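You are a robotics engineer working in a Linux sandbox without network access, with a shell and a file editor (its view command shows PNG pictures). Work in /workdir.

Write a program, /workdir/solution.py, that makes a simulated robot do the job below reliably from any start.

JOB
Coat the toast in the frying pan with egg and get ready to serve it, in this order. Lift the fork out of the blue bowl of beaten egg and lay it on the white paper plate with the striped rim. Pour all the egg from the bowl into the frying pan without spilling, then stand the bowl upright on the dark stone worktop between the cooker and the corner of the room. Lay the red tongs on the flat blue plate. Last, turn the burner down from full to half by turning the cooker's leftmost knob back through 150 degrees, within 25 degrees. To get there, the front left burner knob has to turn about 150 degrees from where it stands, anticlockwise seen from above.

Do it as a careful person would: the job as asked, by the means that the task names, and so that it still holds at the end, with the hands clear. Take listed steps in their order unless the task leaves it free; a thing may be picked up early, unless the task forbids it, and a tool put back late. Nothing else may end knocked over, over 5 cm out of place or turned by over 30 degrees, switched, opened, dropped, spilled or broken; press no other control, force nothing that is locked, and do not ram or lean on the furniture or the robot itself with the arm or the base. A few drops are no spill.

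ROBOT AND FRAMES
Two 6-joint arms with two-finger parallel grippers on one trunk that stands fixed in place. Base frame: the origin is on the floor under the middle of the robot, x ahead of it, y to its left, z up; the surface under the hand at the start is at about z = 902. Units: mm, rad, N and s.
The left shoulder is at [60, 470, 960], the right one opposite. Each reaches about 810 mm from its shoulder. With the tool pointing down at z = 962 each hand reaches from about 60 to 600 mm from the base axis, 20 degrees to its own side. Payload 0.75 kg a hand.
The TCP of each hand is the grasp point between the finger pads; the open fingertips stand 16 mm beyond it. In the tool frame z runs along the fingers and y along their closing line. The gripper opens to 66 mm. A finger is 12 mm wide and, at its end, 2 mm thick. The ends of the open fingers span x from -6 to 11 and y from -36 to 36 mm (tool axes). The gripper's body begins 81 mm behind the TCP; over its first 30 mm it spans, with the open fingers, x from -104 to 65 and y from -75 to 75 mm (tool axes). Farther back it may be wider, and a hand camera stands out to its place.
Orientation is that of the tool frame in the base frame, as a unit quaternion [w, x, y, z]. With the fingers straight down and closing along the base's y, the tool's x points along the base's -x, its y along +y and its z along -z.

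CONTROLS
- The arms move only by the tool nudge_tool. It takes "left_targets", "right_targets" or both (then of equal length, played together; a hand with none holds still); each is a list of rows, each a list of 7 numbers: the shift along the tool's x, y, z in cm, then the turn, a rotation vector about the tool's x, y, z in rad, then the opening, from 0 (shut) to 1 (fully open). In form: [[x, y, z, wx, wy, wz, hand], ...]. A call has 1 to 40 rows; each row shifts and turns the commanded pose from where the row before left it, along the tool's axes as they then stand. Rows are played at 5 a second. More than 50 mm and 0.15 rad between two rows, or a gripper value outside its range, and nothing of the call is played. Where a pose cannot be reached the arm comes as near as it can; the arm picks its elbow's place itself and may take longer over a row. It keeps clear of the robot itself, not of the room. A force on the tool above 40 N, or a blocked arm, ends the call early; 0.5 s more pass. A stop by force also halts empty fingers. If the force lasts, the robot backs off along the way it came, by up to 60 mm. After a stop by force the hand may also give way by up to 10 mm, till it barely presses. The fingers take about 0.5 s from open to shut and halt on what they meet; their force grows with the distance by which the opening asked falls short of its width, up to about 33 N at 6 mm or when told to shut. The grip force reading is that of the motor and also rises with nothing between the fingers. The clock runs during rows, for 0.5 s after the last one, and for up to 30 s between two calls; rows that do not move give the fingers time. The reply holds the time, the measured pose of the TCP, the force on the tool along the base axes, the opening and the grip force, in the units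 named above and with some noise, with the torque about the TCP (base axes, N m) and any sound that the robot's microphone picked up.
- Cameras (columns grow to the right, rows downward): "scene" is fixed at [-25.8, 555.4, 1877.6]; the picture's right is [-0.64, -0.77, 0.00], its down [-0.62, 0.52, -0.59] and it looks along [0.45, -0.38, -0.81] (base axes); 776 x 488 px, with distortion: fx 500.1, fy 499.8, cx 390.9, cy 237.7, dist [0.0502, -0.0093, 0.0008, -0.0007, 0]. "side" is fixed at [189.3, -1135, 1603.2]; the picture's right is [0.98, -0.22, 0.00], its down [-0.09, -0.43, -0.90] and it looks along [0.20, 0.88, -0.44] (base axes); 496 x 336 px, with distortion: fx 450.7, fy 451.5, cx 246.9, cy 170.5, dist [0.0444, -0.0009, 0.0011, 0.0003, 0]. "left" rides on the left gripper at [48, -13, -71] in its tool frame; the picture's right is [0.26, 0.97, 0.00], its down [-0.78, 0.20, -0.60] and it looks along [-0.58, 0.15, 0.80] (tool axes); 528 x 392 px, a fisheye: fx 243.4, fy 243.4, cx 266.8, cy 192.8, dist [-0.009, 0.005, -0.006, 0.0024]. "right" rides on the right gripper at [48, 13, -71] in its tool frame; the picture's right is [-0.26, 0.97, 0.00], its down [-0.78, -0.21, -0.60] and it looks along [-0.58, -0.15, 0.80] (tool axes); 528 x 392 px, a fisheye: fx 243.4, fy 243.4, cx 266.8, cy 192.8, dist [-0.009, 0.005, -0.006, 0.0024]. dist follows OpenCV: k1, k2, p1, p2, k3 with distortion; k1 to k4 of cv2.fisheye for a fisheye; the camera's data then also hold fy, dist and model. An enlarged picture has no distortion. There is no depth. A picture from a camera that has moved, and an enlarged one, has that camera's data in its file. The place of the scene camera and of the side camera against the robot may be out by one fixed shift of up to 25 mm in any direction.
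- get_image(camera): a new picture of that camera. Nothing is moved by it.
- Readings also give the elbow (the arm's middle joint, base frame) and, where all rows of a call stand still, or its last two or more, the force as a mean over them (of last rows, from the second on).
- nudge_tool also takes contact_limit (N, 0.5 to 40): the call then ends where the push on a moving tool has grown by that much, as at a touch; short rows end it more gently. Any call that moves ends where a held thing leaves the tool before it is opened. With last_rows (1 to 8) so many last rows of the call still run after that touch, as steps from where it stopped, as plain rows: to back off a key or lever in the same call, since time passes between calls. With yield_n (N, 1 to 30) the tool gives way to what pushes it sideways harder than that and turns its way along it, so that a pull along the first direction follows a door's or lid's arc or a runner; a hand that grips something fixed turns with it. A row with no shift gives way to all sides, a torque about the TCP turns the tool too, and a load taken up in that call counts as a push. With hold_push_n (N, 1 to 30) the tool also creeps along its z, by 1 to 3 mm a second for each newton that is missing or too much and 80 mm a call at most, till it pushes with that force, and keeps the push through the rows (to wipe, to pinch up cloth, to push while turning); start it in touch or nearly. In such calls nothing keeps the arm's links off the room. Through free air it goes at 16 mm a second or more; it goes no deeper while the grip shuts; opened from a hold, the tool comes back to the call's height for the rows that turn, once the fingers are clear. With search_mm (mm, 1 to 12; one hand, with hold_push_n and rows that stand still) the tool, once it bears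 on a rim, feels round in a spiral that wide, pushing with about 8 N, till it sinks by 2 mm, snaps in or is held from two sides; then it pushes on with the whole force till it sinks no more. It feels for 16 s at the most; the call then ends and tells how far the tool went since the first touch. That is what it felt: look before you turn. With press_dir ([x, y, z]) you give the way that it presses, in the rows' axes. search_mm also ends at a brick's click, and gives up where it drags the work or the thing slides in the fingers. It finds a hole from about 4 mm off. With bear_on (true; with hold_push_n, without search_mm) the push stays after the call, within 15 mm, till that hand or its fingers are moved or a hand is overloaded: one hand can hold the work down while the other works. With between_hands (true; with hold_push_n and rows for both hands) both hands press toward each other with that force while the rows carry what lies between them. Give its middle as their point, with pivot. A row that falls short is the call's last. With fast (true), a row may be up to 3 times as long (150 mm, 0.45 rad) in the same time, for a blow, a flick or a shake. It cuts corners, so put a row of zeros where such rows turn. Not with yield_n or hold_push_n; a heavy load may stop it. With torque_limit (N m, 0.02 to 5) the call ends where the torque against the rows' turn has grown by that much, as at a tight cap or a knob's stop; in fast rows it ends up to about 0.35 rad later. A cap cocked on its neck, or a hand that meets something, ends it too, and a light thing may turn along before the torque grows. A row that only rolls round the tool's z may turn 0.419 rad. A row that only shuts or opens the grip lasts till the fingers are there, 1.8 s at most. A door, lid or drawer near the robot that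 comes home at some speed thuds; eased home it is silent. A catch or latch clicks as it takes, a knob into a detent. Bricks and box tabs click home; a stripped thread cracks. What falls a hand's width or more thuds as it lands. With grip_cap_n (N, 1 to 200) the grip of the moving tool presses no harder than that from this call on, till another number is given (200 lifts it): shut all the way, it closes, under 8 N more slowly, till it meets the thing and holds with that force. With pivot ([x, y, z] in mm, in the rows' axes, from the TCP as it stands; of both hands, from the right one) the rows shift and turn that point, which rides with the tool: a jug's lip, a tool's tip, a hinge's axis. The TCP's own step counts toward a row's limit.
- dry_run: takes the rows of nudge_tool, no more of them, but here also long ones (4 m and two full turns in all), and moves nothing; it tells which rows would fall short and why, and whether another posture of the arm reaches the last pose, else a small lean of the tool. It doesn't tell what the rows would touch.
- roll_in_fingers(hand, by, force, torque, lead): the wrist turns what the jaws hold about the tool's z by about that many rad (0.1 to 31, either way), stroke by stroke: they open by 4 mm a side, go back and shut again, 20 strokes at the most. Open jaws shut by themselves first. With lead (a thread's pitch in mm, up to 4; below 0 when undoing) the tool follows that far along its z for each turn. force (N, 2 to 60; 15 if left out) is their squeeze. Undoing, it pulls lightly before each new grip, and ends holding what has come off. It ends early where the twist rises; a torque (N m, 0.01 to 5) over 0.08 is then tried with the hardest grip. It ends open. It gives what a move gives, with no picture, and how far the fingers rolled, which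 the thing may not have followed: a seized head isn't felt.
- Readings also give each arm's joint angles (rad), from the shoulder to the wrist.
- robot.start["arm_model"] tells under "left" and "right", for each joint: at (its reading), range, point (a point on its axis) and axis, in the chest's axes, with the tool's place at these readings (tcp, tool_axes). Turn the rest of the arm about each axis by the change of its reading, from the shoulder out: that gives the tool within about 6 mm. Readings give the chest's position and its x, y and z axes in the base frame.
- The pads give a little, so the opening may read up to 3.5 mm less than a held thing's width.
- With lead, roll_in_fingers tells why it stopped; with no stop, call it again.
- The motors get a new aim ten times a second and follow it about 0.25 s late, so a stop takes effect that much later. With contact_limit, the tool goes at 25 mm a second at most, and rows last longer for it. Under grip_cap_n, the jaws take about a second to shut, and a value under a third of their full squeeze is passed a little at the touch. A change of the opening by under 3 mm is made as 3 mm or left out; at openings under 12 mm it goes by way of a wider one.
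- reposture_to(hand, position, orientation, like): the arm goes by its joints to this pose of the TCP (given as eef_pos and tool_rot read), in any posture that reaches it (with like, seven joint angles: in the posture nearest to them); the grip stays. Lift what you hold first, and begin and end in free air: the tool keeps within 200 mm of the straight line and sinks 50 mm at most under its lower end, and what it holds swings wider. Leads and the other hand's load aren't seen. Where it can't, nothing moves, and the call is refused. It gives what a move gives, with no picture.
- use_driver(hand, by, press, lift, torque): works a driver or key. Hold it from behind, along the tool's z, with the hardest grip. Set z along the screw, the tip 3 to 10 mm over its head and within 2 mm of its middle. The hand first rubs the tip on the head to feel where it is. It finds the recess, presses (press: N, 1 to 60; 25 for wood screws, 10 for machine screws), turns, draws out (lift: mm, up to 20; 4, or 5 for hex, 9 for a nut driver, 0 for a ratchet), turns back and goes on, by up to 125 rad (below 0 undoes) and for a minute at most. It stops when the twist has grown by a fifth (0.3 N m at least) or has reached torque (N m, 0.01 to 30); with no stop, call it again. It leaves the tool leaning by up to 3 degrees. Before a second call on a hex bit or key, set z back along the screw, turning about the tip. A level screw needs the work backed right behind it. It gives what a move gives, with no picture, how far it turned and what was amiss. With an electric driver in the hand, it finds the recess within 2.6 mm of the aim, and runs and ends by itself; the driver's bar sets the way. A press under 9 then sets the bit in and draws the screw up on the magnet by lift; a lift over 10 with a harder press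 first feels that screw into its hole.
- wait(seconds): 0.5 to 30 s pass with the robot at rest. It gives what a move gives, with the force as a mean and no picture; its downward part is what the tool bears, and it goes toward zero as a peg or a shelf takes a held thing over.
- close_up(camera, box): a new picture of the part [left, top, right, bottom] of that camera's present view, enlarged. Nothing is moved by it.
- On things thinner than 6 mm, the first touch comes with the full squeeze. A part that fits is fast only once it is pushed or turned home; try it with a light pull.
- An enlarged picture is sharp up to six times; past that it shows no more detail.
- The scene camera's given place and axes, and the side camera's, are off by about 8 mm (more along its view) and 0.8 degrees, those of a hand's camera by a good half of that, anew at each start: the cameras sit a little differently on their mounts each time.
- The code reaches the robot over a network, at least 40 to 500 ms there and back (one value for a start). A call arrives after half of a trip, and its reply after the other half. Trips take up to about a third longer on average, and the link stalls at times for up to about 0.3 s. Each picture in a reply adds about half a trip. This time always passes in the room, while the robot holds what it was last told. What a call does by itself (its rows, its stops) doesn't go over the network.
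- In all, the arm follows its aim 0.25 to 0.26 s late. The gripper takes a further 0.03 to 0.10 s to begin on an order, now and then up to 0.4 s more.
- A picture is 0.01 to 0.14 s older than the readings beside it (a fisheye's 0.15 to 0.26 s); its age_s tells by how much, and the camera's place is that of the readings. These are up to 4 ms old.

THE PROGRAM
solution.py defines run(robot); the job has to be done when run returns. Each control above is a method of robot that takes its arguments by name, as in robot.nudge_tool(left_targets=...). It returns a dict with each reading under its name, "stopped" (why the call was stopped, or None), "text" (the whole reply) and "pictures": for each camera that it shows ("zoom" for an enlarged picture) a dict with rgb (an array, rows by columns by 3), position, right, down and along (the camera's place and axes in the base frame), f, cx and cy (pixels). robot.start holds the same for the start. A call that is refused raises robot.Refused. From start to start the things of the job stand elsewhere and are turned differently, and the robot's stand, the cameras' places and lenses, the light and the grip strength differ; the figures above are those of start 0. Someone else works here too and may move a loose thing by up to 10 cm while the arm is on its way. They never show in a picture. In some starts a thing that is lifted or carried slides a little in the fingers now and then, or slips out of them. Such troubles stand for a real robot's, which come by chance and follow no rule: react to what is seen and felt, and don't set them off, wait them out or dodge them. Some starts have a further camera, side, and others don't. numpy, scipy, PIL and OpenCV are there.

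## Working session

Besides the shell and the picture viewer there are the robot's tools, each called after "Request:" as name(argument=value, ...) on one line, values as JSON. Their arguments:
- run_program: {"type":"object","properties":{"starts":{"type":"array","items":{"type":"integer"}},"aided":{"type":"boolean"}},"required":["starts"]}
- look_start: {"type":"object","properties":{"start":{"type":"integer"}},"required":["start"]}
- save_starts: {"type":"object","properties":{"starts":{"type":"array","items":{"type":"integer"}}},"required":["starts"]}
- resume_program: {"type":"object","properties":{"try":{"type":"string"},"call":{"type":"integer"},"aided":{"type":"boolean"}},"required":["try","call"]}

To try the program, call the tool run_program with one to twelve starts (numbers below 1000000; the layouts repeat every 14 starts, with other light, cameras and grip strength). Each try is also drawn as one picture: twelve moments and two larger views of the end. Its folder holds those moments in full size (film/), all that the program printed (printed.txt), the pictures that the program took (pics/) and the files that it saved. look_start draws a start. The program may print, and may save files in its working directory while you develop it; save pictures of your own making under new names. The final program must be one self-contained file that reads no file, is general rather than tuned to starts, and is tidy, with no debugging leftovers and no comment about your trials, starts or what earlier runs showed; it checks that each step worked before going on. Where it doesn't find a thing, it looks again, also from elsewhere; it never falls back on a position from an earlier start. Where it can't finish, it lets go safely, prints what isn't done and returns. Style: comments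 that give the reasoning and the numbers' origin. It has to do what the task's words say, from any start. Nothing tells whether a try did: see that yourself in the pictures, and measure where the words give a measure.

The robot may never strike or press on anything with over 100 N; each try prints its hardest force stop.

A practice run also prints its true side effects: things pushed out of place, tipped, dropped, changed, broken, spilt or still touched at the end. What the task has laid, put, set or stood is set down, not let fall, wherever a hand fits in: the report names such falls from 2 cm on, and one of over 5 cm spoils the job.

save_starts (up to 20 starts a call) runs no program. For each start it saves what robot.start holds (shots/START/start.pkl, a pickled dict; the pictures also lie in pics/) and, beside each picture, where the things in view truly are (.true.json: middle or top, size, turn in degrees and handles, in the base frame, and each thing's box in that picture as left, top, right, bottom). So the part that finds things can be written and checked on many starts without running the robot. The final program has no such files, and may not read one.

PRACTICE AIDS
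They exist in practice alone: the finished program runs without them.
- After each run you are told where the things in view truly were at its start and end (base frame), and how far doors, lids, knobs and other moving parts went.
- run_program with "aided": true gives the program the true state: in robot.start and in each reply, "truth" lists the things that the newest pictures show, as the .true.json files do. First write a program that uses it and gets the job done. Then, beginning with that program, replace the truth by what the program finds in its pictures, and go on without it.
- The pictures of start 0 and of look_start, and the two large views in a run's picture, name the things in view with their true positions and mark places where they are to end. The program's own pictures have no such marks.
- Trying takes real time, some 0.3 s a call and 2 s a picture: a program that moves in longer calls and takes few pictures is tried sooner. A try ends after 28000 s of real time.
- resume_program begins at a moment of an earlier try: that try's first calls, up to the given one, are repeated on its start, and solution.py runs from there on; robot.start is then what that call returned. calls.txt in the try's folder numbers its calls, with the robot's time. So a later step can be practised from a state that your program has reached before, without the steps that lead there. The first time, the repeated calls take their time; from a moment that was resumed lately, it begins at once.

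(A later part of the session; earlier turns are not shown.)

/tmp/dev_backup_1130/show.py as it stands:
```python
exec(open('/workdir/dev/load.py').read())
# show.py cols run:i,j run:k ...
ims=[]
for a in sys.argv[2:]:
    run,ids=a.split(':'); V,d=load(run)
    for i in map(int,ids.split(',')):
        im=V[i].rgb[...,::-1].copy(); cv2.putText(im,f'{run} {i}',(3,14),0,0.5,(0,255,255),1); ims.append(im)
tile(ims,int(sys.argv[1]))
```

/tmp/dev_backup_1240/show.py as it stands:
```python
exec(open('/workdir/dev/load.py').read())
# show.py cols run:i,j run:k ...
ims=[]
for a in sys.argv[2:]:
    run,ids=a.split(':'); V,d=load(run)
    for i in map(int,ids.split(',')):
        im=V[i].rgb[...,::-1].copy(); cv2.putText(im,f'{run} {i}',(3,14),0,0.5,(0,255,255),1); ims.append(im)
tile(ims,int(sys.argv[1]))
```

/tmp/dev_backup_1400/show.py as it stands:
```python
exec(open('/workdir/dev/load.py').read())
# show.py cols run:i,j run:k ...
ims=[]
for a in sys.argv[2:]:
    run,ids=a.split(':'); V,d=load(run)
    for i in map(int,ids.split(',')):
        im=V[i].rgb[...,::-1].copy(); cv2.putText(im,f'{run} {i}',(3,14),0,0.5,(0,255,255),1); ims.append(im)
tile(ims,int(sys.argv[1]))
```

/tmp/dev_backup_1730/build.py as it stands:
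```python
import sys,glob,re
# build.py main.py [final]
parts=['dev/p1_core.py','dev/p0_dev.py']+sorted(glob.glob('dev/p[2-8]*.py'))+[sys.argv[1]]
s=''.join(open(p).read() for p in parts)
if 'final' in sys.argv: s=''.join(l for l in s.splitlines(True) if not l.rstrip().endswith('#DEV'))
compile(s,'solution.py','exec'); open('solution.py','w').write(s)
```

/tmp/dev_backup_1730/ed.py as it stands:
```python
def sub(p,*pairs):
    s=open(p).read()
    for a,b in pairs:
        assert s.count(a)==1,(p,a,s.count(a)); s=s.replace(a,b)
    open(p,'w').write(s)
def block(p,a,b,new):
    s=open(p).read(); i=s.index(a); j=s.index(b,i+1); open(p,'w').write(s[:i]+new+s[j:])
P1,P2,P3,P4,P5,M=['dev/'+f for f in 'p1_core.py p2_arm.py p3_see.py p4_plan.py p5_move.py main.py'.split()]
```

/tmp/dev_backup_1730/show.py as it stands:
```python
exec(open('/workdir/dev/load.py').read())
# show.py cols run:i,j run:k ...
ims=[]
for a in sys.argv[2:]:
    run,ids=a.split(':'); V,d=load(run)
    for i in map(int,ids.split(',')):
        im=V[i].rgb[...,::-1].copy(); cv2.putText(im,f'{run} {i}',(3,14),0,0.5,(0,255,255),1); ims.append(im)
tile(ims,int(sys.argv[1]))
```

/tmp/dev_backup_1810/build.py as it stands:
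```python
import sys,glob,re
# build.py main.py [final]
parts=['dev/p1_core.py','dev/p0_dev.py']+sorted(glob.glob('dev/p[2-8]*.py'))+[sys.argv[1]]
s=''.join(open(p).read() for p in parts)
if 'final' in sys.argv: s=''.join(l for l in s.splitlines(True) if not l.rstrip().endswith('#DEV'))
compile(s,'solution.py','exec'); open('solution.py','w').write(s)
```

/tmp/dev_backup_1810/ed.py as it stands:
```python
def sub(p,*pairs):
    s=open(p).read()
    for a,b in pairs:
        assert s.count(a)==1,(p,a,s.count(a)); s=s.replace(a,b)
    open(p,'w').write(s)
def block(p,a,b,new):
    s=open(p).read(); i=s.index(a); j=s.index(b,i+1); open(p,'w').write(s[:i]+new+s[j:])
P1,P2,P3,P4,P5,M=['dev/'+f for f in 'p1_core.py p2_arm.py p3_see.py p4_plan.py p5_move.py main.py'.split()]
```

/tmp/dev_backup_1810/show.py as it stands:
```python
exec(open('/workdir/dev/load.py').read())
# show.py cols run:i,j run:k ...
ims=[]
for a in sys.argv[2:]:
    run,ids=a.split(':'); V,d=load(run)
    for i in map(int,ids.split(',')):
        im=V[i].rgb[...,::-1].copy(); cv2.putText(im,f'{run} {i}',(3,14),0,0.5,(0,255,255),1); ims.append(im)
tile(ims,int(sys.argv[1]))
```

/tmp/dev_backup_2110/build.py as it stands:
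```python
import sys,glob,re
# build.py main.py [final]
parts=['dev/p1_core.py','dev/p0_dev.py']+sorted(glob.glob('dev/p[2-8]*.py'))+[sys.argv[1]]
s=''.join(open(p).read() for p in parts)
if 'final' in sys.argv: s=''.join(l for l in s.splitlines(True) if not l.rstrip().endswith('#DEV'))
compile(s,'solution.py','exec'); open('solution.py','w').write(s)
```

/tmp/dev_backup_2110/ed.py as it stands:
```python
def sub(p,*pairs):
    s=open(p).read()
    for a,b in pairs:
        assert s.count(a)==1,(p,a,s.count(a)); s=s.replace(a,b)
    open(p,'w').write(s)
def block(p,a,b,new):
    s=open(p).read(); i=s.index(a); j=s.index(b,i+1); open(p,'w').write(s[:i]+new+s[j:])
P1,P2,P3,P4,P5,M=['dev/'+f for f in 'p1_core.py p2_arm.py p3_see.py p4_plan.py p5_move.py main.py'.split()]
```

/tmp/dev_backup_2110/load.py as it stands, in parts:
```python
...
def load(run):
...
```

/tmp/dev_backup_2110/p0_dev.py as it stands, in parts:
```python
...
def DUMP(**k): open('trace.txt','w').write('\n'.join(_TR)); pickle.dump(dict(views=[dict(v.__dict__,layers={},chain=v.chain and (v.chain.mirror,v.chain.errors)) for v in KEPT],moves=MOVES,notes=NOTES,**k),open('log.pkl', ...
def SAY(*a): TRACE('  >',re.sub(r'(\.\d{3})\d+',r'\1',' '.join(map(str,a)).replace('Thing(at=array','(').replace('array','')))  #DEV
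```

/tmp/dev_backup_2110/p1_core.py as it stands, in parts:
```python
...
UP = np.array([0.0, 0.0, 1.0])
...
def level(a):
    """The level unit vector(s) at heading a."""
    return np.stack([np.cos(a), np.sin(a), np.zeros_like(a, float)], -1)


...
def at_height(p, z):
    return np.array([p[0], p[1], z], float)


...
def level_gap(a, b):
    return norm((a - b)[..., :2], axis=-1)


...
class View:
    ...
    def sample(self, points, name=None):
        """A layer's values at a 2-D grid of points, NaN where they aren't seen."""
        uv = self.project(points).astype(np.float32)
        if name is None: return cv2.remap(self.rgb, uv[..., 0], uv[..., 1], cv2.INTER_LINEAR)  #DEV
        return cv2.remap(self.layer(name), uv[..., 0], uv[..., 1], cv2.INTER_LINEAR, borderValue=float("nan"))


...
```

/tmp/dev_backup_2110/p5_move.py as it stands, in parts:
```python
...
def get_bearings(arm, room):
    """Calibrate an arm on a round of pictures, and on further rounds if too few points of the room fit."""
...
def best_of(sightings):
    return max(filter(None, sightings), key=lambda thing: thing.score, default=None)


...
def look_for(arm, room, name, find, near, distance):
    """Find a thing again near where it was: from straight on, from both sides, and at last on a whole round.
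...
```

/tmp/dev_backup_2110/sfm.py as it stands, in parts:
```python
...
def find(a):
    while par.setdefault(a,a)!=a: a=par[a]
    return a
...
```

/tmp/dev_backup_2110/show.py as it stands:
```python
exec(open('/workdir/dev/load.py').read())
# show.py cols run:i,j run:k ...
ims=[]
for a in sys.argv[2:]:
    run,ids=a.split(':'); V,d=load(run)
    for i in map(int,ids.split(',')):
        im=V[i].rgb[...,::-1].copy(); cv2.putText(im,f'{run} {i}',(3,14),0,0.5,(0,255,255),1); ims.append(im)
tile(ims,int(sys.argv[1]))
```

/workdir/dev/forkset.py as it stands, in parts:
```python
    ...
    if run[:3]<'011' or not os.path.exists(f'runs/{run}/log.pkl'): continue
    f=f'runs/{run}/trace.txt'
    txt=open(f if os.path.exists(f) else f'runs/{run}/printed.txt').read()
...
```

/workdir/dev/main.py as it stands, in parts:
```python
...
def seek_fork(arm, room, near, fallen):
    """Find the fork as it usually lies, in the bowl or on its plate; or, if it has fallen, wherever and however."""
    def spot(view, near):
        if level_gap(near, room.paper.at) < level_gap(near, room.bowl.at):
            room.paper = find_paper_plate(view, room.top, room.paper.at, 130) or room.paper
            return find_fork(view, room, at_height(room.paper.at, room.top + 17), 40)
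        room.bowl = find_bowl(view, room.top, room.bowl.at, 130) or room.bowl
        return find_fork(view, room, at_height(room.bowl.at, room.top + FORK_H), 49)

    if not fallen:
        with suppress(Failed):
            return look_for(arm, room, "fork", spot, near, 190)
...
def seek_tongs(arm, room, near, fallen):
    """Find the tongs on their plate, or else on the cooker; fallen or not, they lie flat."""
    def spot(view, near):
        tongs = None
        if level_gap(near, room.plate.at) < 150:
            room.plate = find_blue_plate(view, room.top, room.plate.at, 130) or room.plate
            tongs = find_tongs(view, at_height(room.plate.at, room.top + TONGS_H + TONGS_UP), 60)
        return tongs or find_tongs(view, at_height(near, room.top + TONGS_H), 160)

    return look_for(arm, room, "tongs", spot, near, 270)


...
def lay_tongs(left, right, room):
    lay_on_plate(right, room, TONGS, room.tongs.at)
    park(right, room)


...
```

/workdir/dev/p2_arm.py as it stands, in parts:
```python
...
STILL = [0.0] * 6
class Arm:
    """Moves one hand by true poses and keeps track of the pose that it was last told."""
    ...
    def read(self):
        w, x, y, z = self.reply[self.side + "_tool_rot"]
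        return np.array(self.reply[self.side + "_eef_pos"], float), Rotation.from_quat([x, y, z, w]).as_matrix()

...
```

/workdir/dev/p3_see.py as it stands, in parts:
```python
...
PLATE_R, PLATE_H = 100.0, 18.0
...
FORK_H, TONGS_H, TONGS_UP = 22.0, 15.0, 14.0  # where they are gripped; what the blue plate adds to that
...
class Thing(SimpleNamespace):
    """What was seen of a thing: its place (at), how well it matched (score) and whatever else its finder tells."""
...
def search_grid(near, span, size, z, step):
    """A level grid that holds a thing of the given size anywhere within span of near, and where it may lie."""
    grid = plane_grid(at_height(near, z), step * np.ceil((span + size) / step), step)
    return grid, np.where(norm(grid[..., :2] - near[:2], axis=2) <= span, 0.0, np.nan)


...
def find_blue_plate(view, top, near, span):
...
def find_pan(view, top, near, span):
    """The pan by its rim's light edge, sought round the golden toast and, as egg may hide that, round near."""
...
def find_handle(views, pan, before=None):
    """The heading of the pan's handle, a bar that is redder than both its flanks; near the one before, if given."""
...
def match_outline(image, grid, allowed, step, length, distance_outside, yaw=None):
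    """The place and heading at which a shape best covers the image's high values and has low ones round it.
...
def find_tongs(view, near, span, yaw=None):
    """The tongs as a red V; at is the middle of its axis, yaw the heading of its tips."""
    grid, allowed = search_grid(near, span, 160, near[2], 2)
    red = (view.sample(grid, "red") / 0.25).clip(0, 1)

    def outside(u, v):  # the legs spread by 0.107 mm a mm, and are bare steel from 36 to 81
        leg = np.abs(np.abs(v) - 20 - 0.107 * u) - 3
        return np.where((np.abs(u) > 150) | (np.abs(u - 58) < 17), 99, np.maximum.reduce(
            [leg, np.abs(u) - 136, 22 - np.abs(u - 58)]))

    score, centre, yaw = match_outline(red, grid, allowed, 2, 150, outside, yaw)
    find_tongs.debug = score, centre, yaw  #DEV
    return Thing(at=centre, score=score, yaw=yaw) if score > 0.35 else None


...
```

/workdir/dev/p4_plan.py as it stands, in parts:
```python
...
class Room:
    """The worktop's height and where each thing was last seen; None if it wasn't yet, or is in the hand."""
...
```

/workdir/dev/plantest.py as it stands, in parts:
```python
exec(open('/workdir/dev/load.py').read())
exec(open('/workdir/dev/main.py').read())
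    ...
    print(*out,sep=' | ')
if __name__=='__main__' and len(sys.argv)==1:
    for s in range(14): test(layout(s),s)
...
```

View /workdir/runs/030_start58/film.png

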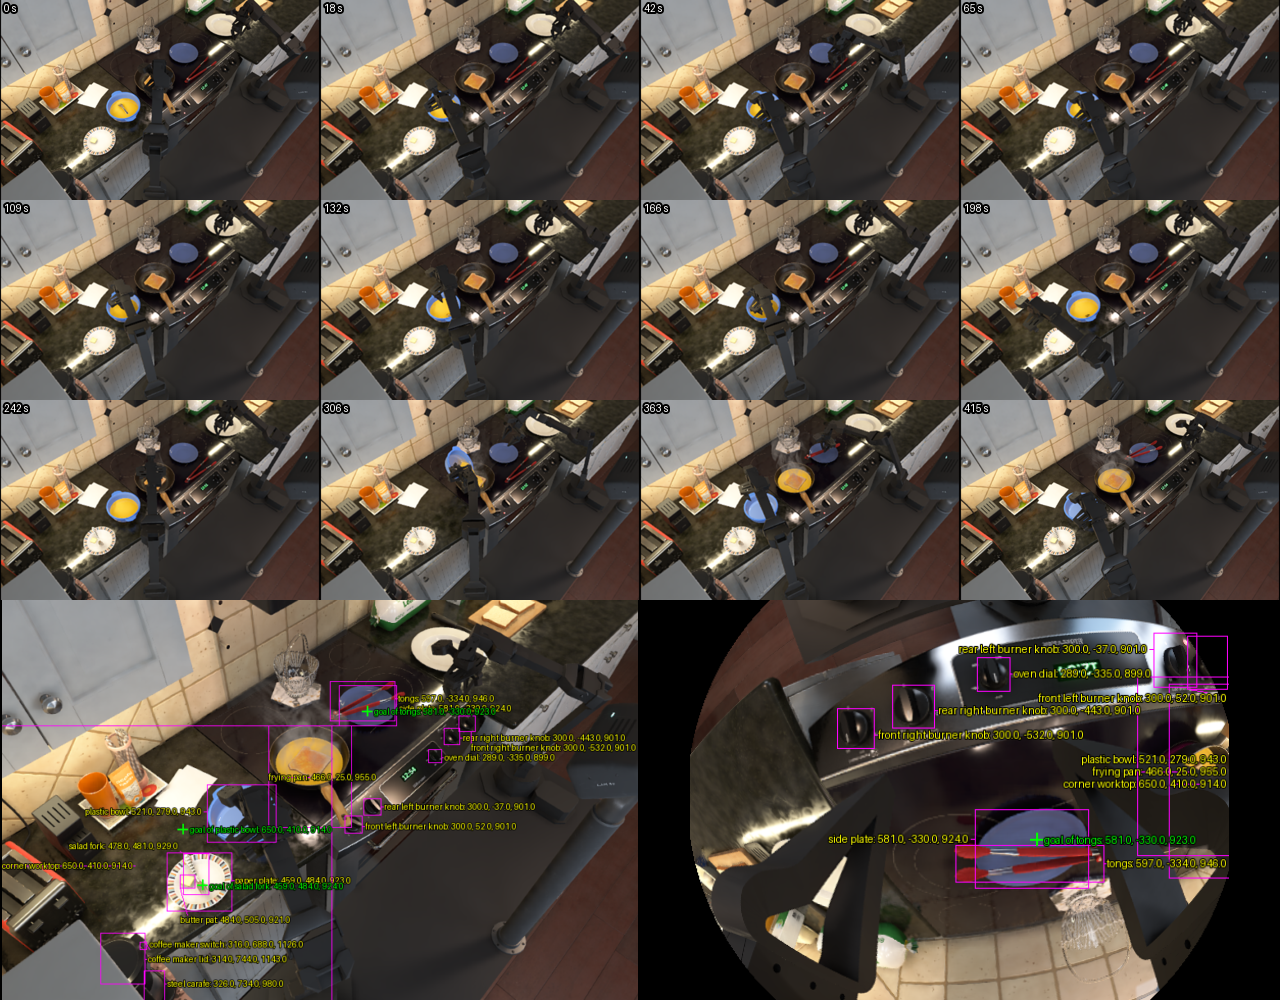

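```bash
cd /workdir && python3 dev/show.py 3 030_start56:51,54,55 030_start58:79,80,81; grep -h -A3 "STEP laying the tongs" runs/0[123]*/trace.txt | grep -oE "> tongs (None|.*score=[0-9.]+)" | sed 's/.*score=//' | sort | tr '\n' ' '
```

```text
0.404 0.404 0.405 0.409 0.409 0.413 0.428 0.428 0.444 0.445 0.446 0.449 0.451 0.454 0.457 0.459 0.460 0.462 0.466 0.471 0.473 0.476 0.482 0.484 0.485 0.487 0.494 0.503 0.516 0.518 0.521 0.524 0.530 0.533 0.537 0.542 0.546 0.567 0.570 0.625 0.640 > tongs None 
```

View /tmp/m.png

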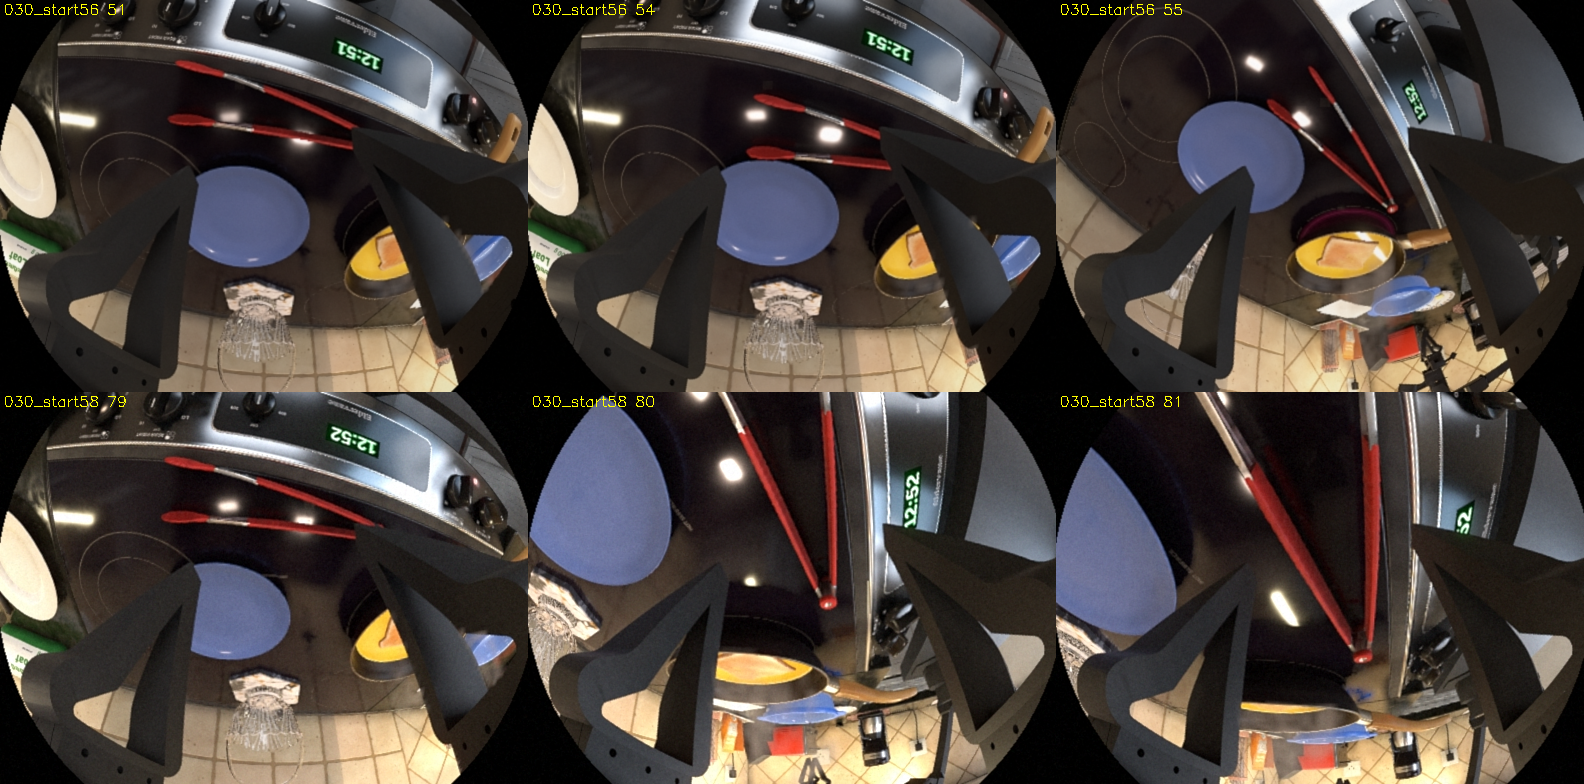

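```bash
cd /workdir && cat > /tmp/k12.py <<'E'
exec(open('/workdir/dev/load.py').read())
from multiprocessing import Pool
def ft(view, near, span, band, away=None, yaw=None):
    grid, allowed = search_grid(near, span, 160, near[2], 2)
    if away is not None: allowed=np.where(np.abs((grid-away.at)@level(away.yaw+np.pi/2))<25,np.nan,allowed)
    red = (view.sample(grid, "red") / 0.25).clip(0, 1)
    def outside(u, v):
        leg = np.abs(np.abs(v) - 20 - 0.107 * u) - 3
        d= np.where((np.abs(u) > 150) | (np.abs(u - 58) < 17), 99, np.maximum.reduce([leg, np.abs(u) - 136, 22 - np.abs(u - 58)]))
        return np.minimum(d,np.maximum(1,d-band))
    return match_outline(red, grid, allowed, 2, 150, outside, yaw)
def one(run):
    t=open(f'runs/{run}/trace.txt').read(); t=t[t.find('STEP laying the tongs'):]
    V,d=load(run); out=[]
    for m in list(re.finditer(r'view (\d+) right[^\n]*\n  > (tongs|in place) \(\(\[(.*?)\]\), score=([\d.]+), yaw=([\d.]+)',t))[:4]:
        v=V[int(m.group(1))]; th=Thing(at=np.array(eval(m.group(3))),yaw=float(m.group(5))); row=[m.group(2)=='tongs',th.at[2]>940]
        for band in 0,4:
            s,c,y=ft(v,th.at,40,band); row+=[s,(c-th.at)@level(th.yaw+np.pi/2),(c-th.at)@level(th.yaw),ft(v,th.at,110,band,th)[0]]
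        out.append(row)
    return out
if __name__=='__main__':
    runs=[f.split('/')[1] for f in sorted(glob.glob('runs/02[2567]*/trace.txt')+glob.glob('runs/030*/trace.txt'))]
    with Pool(2) as p: R=np.array(sum(p.map(one,runs),[]))
    np.set_printoptions(precision=2)
    for name,m in ('seek',(R[:,0]>0)&(R[:,1]==0)),('close',R[:,0]==0),('plate',(R[:,0]>0)&(R[:,1]>0)):
        print(name,m.sum()); print(np.percentile(R[m,2:],[0,10,50,90,100],axis=0))
E
time python3 /tmp/k12.py
```

```text
seek 30
[[ 0.37 -1.96  0.    0.21  0.52 -4.   -3.73  0.33]
 [ 0.39  0.    0.    0.23  0.63 -2.   -2.07  0.35]
 [ 0.47  0.    0.    0.27  0.72 -1.09 -0.03  0.38]
 [ 0.57  0.    0.    0.33  0.78  0.03  0.04  0.4 ]
 [ 0.64  0.    2.04  0.39  0.86  2.47  3.85  0.48]]
close 40
[[ 0.47 -0.   -2.    0.34  0.62 -2.4  -4.    0.37]
 [ 0.53  0.    0.    0.37  0.67 -2.1  -2.    0.4 ]
 [ 0.67  0.    0.    0.45  0.77 -0.    0.    0.46]
 [ 0.77  0.    0.    0.56  0.85  0.   18.    0.55]
 [ 0.84  0.    0.    0.61  0.91  2.   23.96  0.63]]
plate 18
[[ 0.36  0.    0.    0.2   0.68 -0.97 -2.83  0.36]
 [ 0.48  0.    0.    0.28  0.75 -0.89 -2.83  0.38]
 [ 0.62  0.    0.    0.4   0.81  0.    0.    0.44]
 [ 0.7   0.    0.    0.51  0.85  1.26  0.52  0.54]
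 [ 0.76  0.    0.    0.55  0.9   4.24 14.14  0.55]]
real	3m25.689s
user	6m44.869s
sys	0m0.929s
```

```bash
cd /workdir && python3 - <<'E'
exec(open('dev/ed.py').read())
sub(P3,('''        return np.where((np.abs(u) > 150) | (np.abs(u - 58) < 17), 99, np.maximum.reduce(
            [leg, np.abs(u) - 136, 22 - np.abs(u - 58)]))
''','''        gap = np.maximum.reduce([leg, np.abs(u) - 136, 22 - np.abs(u - 58)])
        gap = np.minimum(gap, np.maximum(1, gap - 3))  # seen aslant the tall legs look wider, so 3 mm more are free
        return np.where((np.abs(u) > 150) | (np.abs(u - 58) < 17), 99, gap)
'''),('''    return Thing(at=centre, score=score, yaw=yaw) if score > 0.35 else None''','''    return Thing(at=centre, score=score, yaw=yaw) if score > 0.43 else None  # one leg alone gives about 0.4'''))
block(M,'''    def spot(view, near):
        tongs = None''','''    return look_for(arm, room, "tongs"''','''    def spot(view, near):
        tongs = find_tongs(view, at_height(near, room.top + TONGS_H), 160)
        if tongs and level_gap(tongs.at, room.plate.at) < 150:
            room.plate = find_blue_plate(view, room.top, room.plate.at, 130) or room.plate
            if level_gap(tongs.at, room.plate.at) < 70:
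                return find_tongs(view, tongs.at + TONGS_UP * UP, 30, tongs.yaw)
        return tongs

''')
E
cat > /tmp/k13.py <<'E'
exec(open('/workdir/dev/load.py').read())
from multiprocessing import Pool
def one(run):
    t=open(f'runs/{run}/trace.txt').read(); t=t[t.find('STEP laying the tongs'):]
    V,d=load(run); out=[]
    for m in list(re.finditer(r'view (\d+) right[^\n]*\n  > (tongs) \(\(\[(.*?)\]\), score=([\d.]+), yaw=([\d.]+)',t)):
        v=V[int(m.group(1))]; th=Thing(at=np.array(eval(m.group(3))),yaw=float(m.group(5))); up=th.at[2]>940
        a=find_tongs(v,th.at-up*14*UP,60); s=find_tongs.debug[0]; b=a and up and find_tongs(v,a.at+14*UP,30,a.yaw); r=b or a
        out.append([up,s,find_tongs.debug[0],*((r.at-th.at)[:2] if r else (99,99)),np.degrees(r.yaw-th.yaw) if r else 99])
    return out
if __name__=='__main__':
    runs=[f.split('/')[1] for f in sorted(glob.glob('runs/02[2567]*/trace.txt')+glob.glob('runs/030*/trace.txt'))]
    with Pool(2) as p: R=np.array(sum(p.map(one,runs),[]))
    np.set_printoptions(precision=2)
    for k in 0,1: print(k,(R[:,0]==k).sum()); print(np.percentile(R[R[:,0]==k,1:],[0,10,50,90,100],axis=0))
E
time python3 /tmp/k13.py
```

```text
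0 30
[[ 0.51  0.51 -4.   -2.   -1.97]
 [ 0.59  0.59 -2.   -0.2  -0.98]
 [ 0.7   0.7   0.    0.    0.02]
 [ 0.75  0.75  0.    2.    1.02]
 [ 0.83  0.83  2.    2.    1.05]]
1 22
[[ 0.53  0.61 -6.   -2.   -2.98]
 [ 0.66  0.71 -2.    0.   -1.96]
 [ 0.71  0.79  0.    0.    0.03]
 [ 0.77  0.82  4.    2.    1.03]
 [ 0.81  0.89 10.   10.    2.05]]
real	0m35.040s
user	1m4.414s
sys	0m0.461s
```

```bash
cd /workdir && python3 - <<'E'
s=open('dev/main.py').read().split('_play = ')[0]
s+='''
_play = Arm.play; _dropped = []
def _drop_play(arm, rows, **k):
    if arm.held and len(_dropped) < 1 and len(rows) > 5:
        _dropped.append(1); f=abs(arm.robot.start['left_ft_force'][0] * 7.3 + arm.robot.start['right_ft_force'][2] * 3.1) % 1; n = 1 + int((len(rows)-3) * f)
        _play(arm, rows[:n] + [r[:6] + [1.0] for r in rows[n:n + 3]], **k); _play(arm, [STILL + [0.0]] * 3); SAY('DROP', n, len(rows), arm.load[0]); print('drop', n, len(rows), arm.load[0]); return 'dropped'
    return _play(arm, rows, **k)
Arm.play = _drop_play
def run(robot):
    arm, room = Arm(robot, "right"), Room()
    try:
        views = get_bearings(arm, room)
        ahead = np.array([520, -200, 0])
        room.plate = best_of(find_blue_plate(v, room.top, ahead, 480) for v in views)
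        room.top = room.plate.at[2] - PLATE_H
        room.pan = best_of(find_pan(v, room.top, ahead, 480) for v in views); room.handle = find_handle(views, room.pan)
        room.tongs = best_of(find_tongs(v, at_height(room.plate.at, room.top + TONGS_H), 280) for v in views[3:7])
        SAY('STEP laying the tongs'); lay_tongs(None, arm, room)
    except Exception: traceback.print_exc()
    finally: DUMP()
'''
open('dev/x5.py','w').write(s)
E
python3 dev/build.py dev/x5.py
```

```text
(no output)
```

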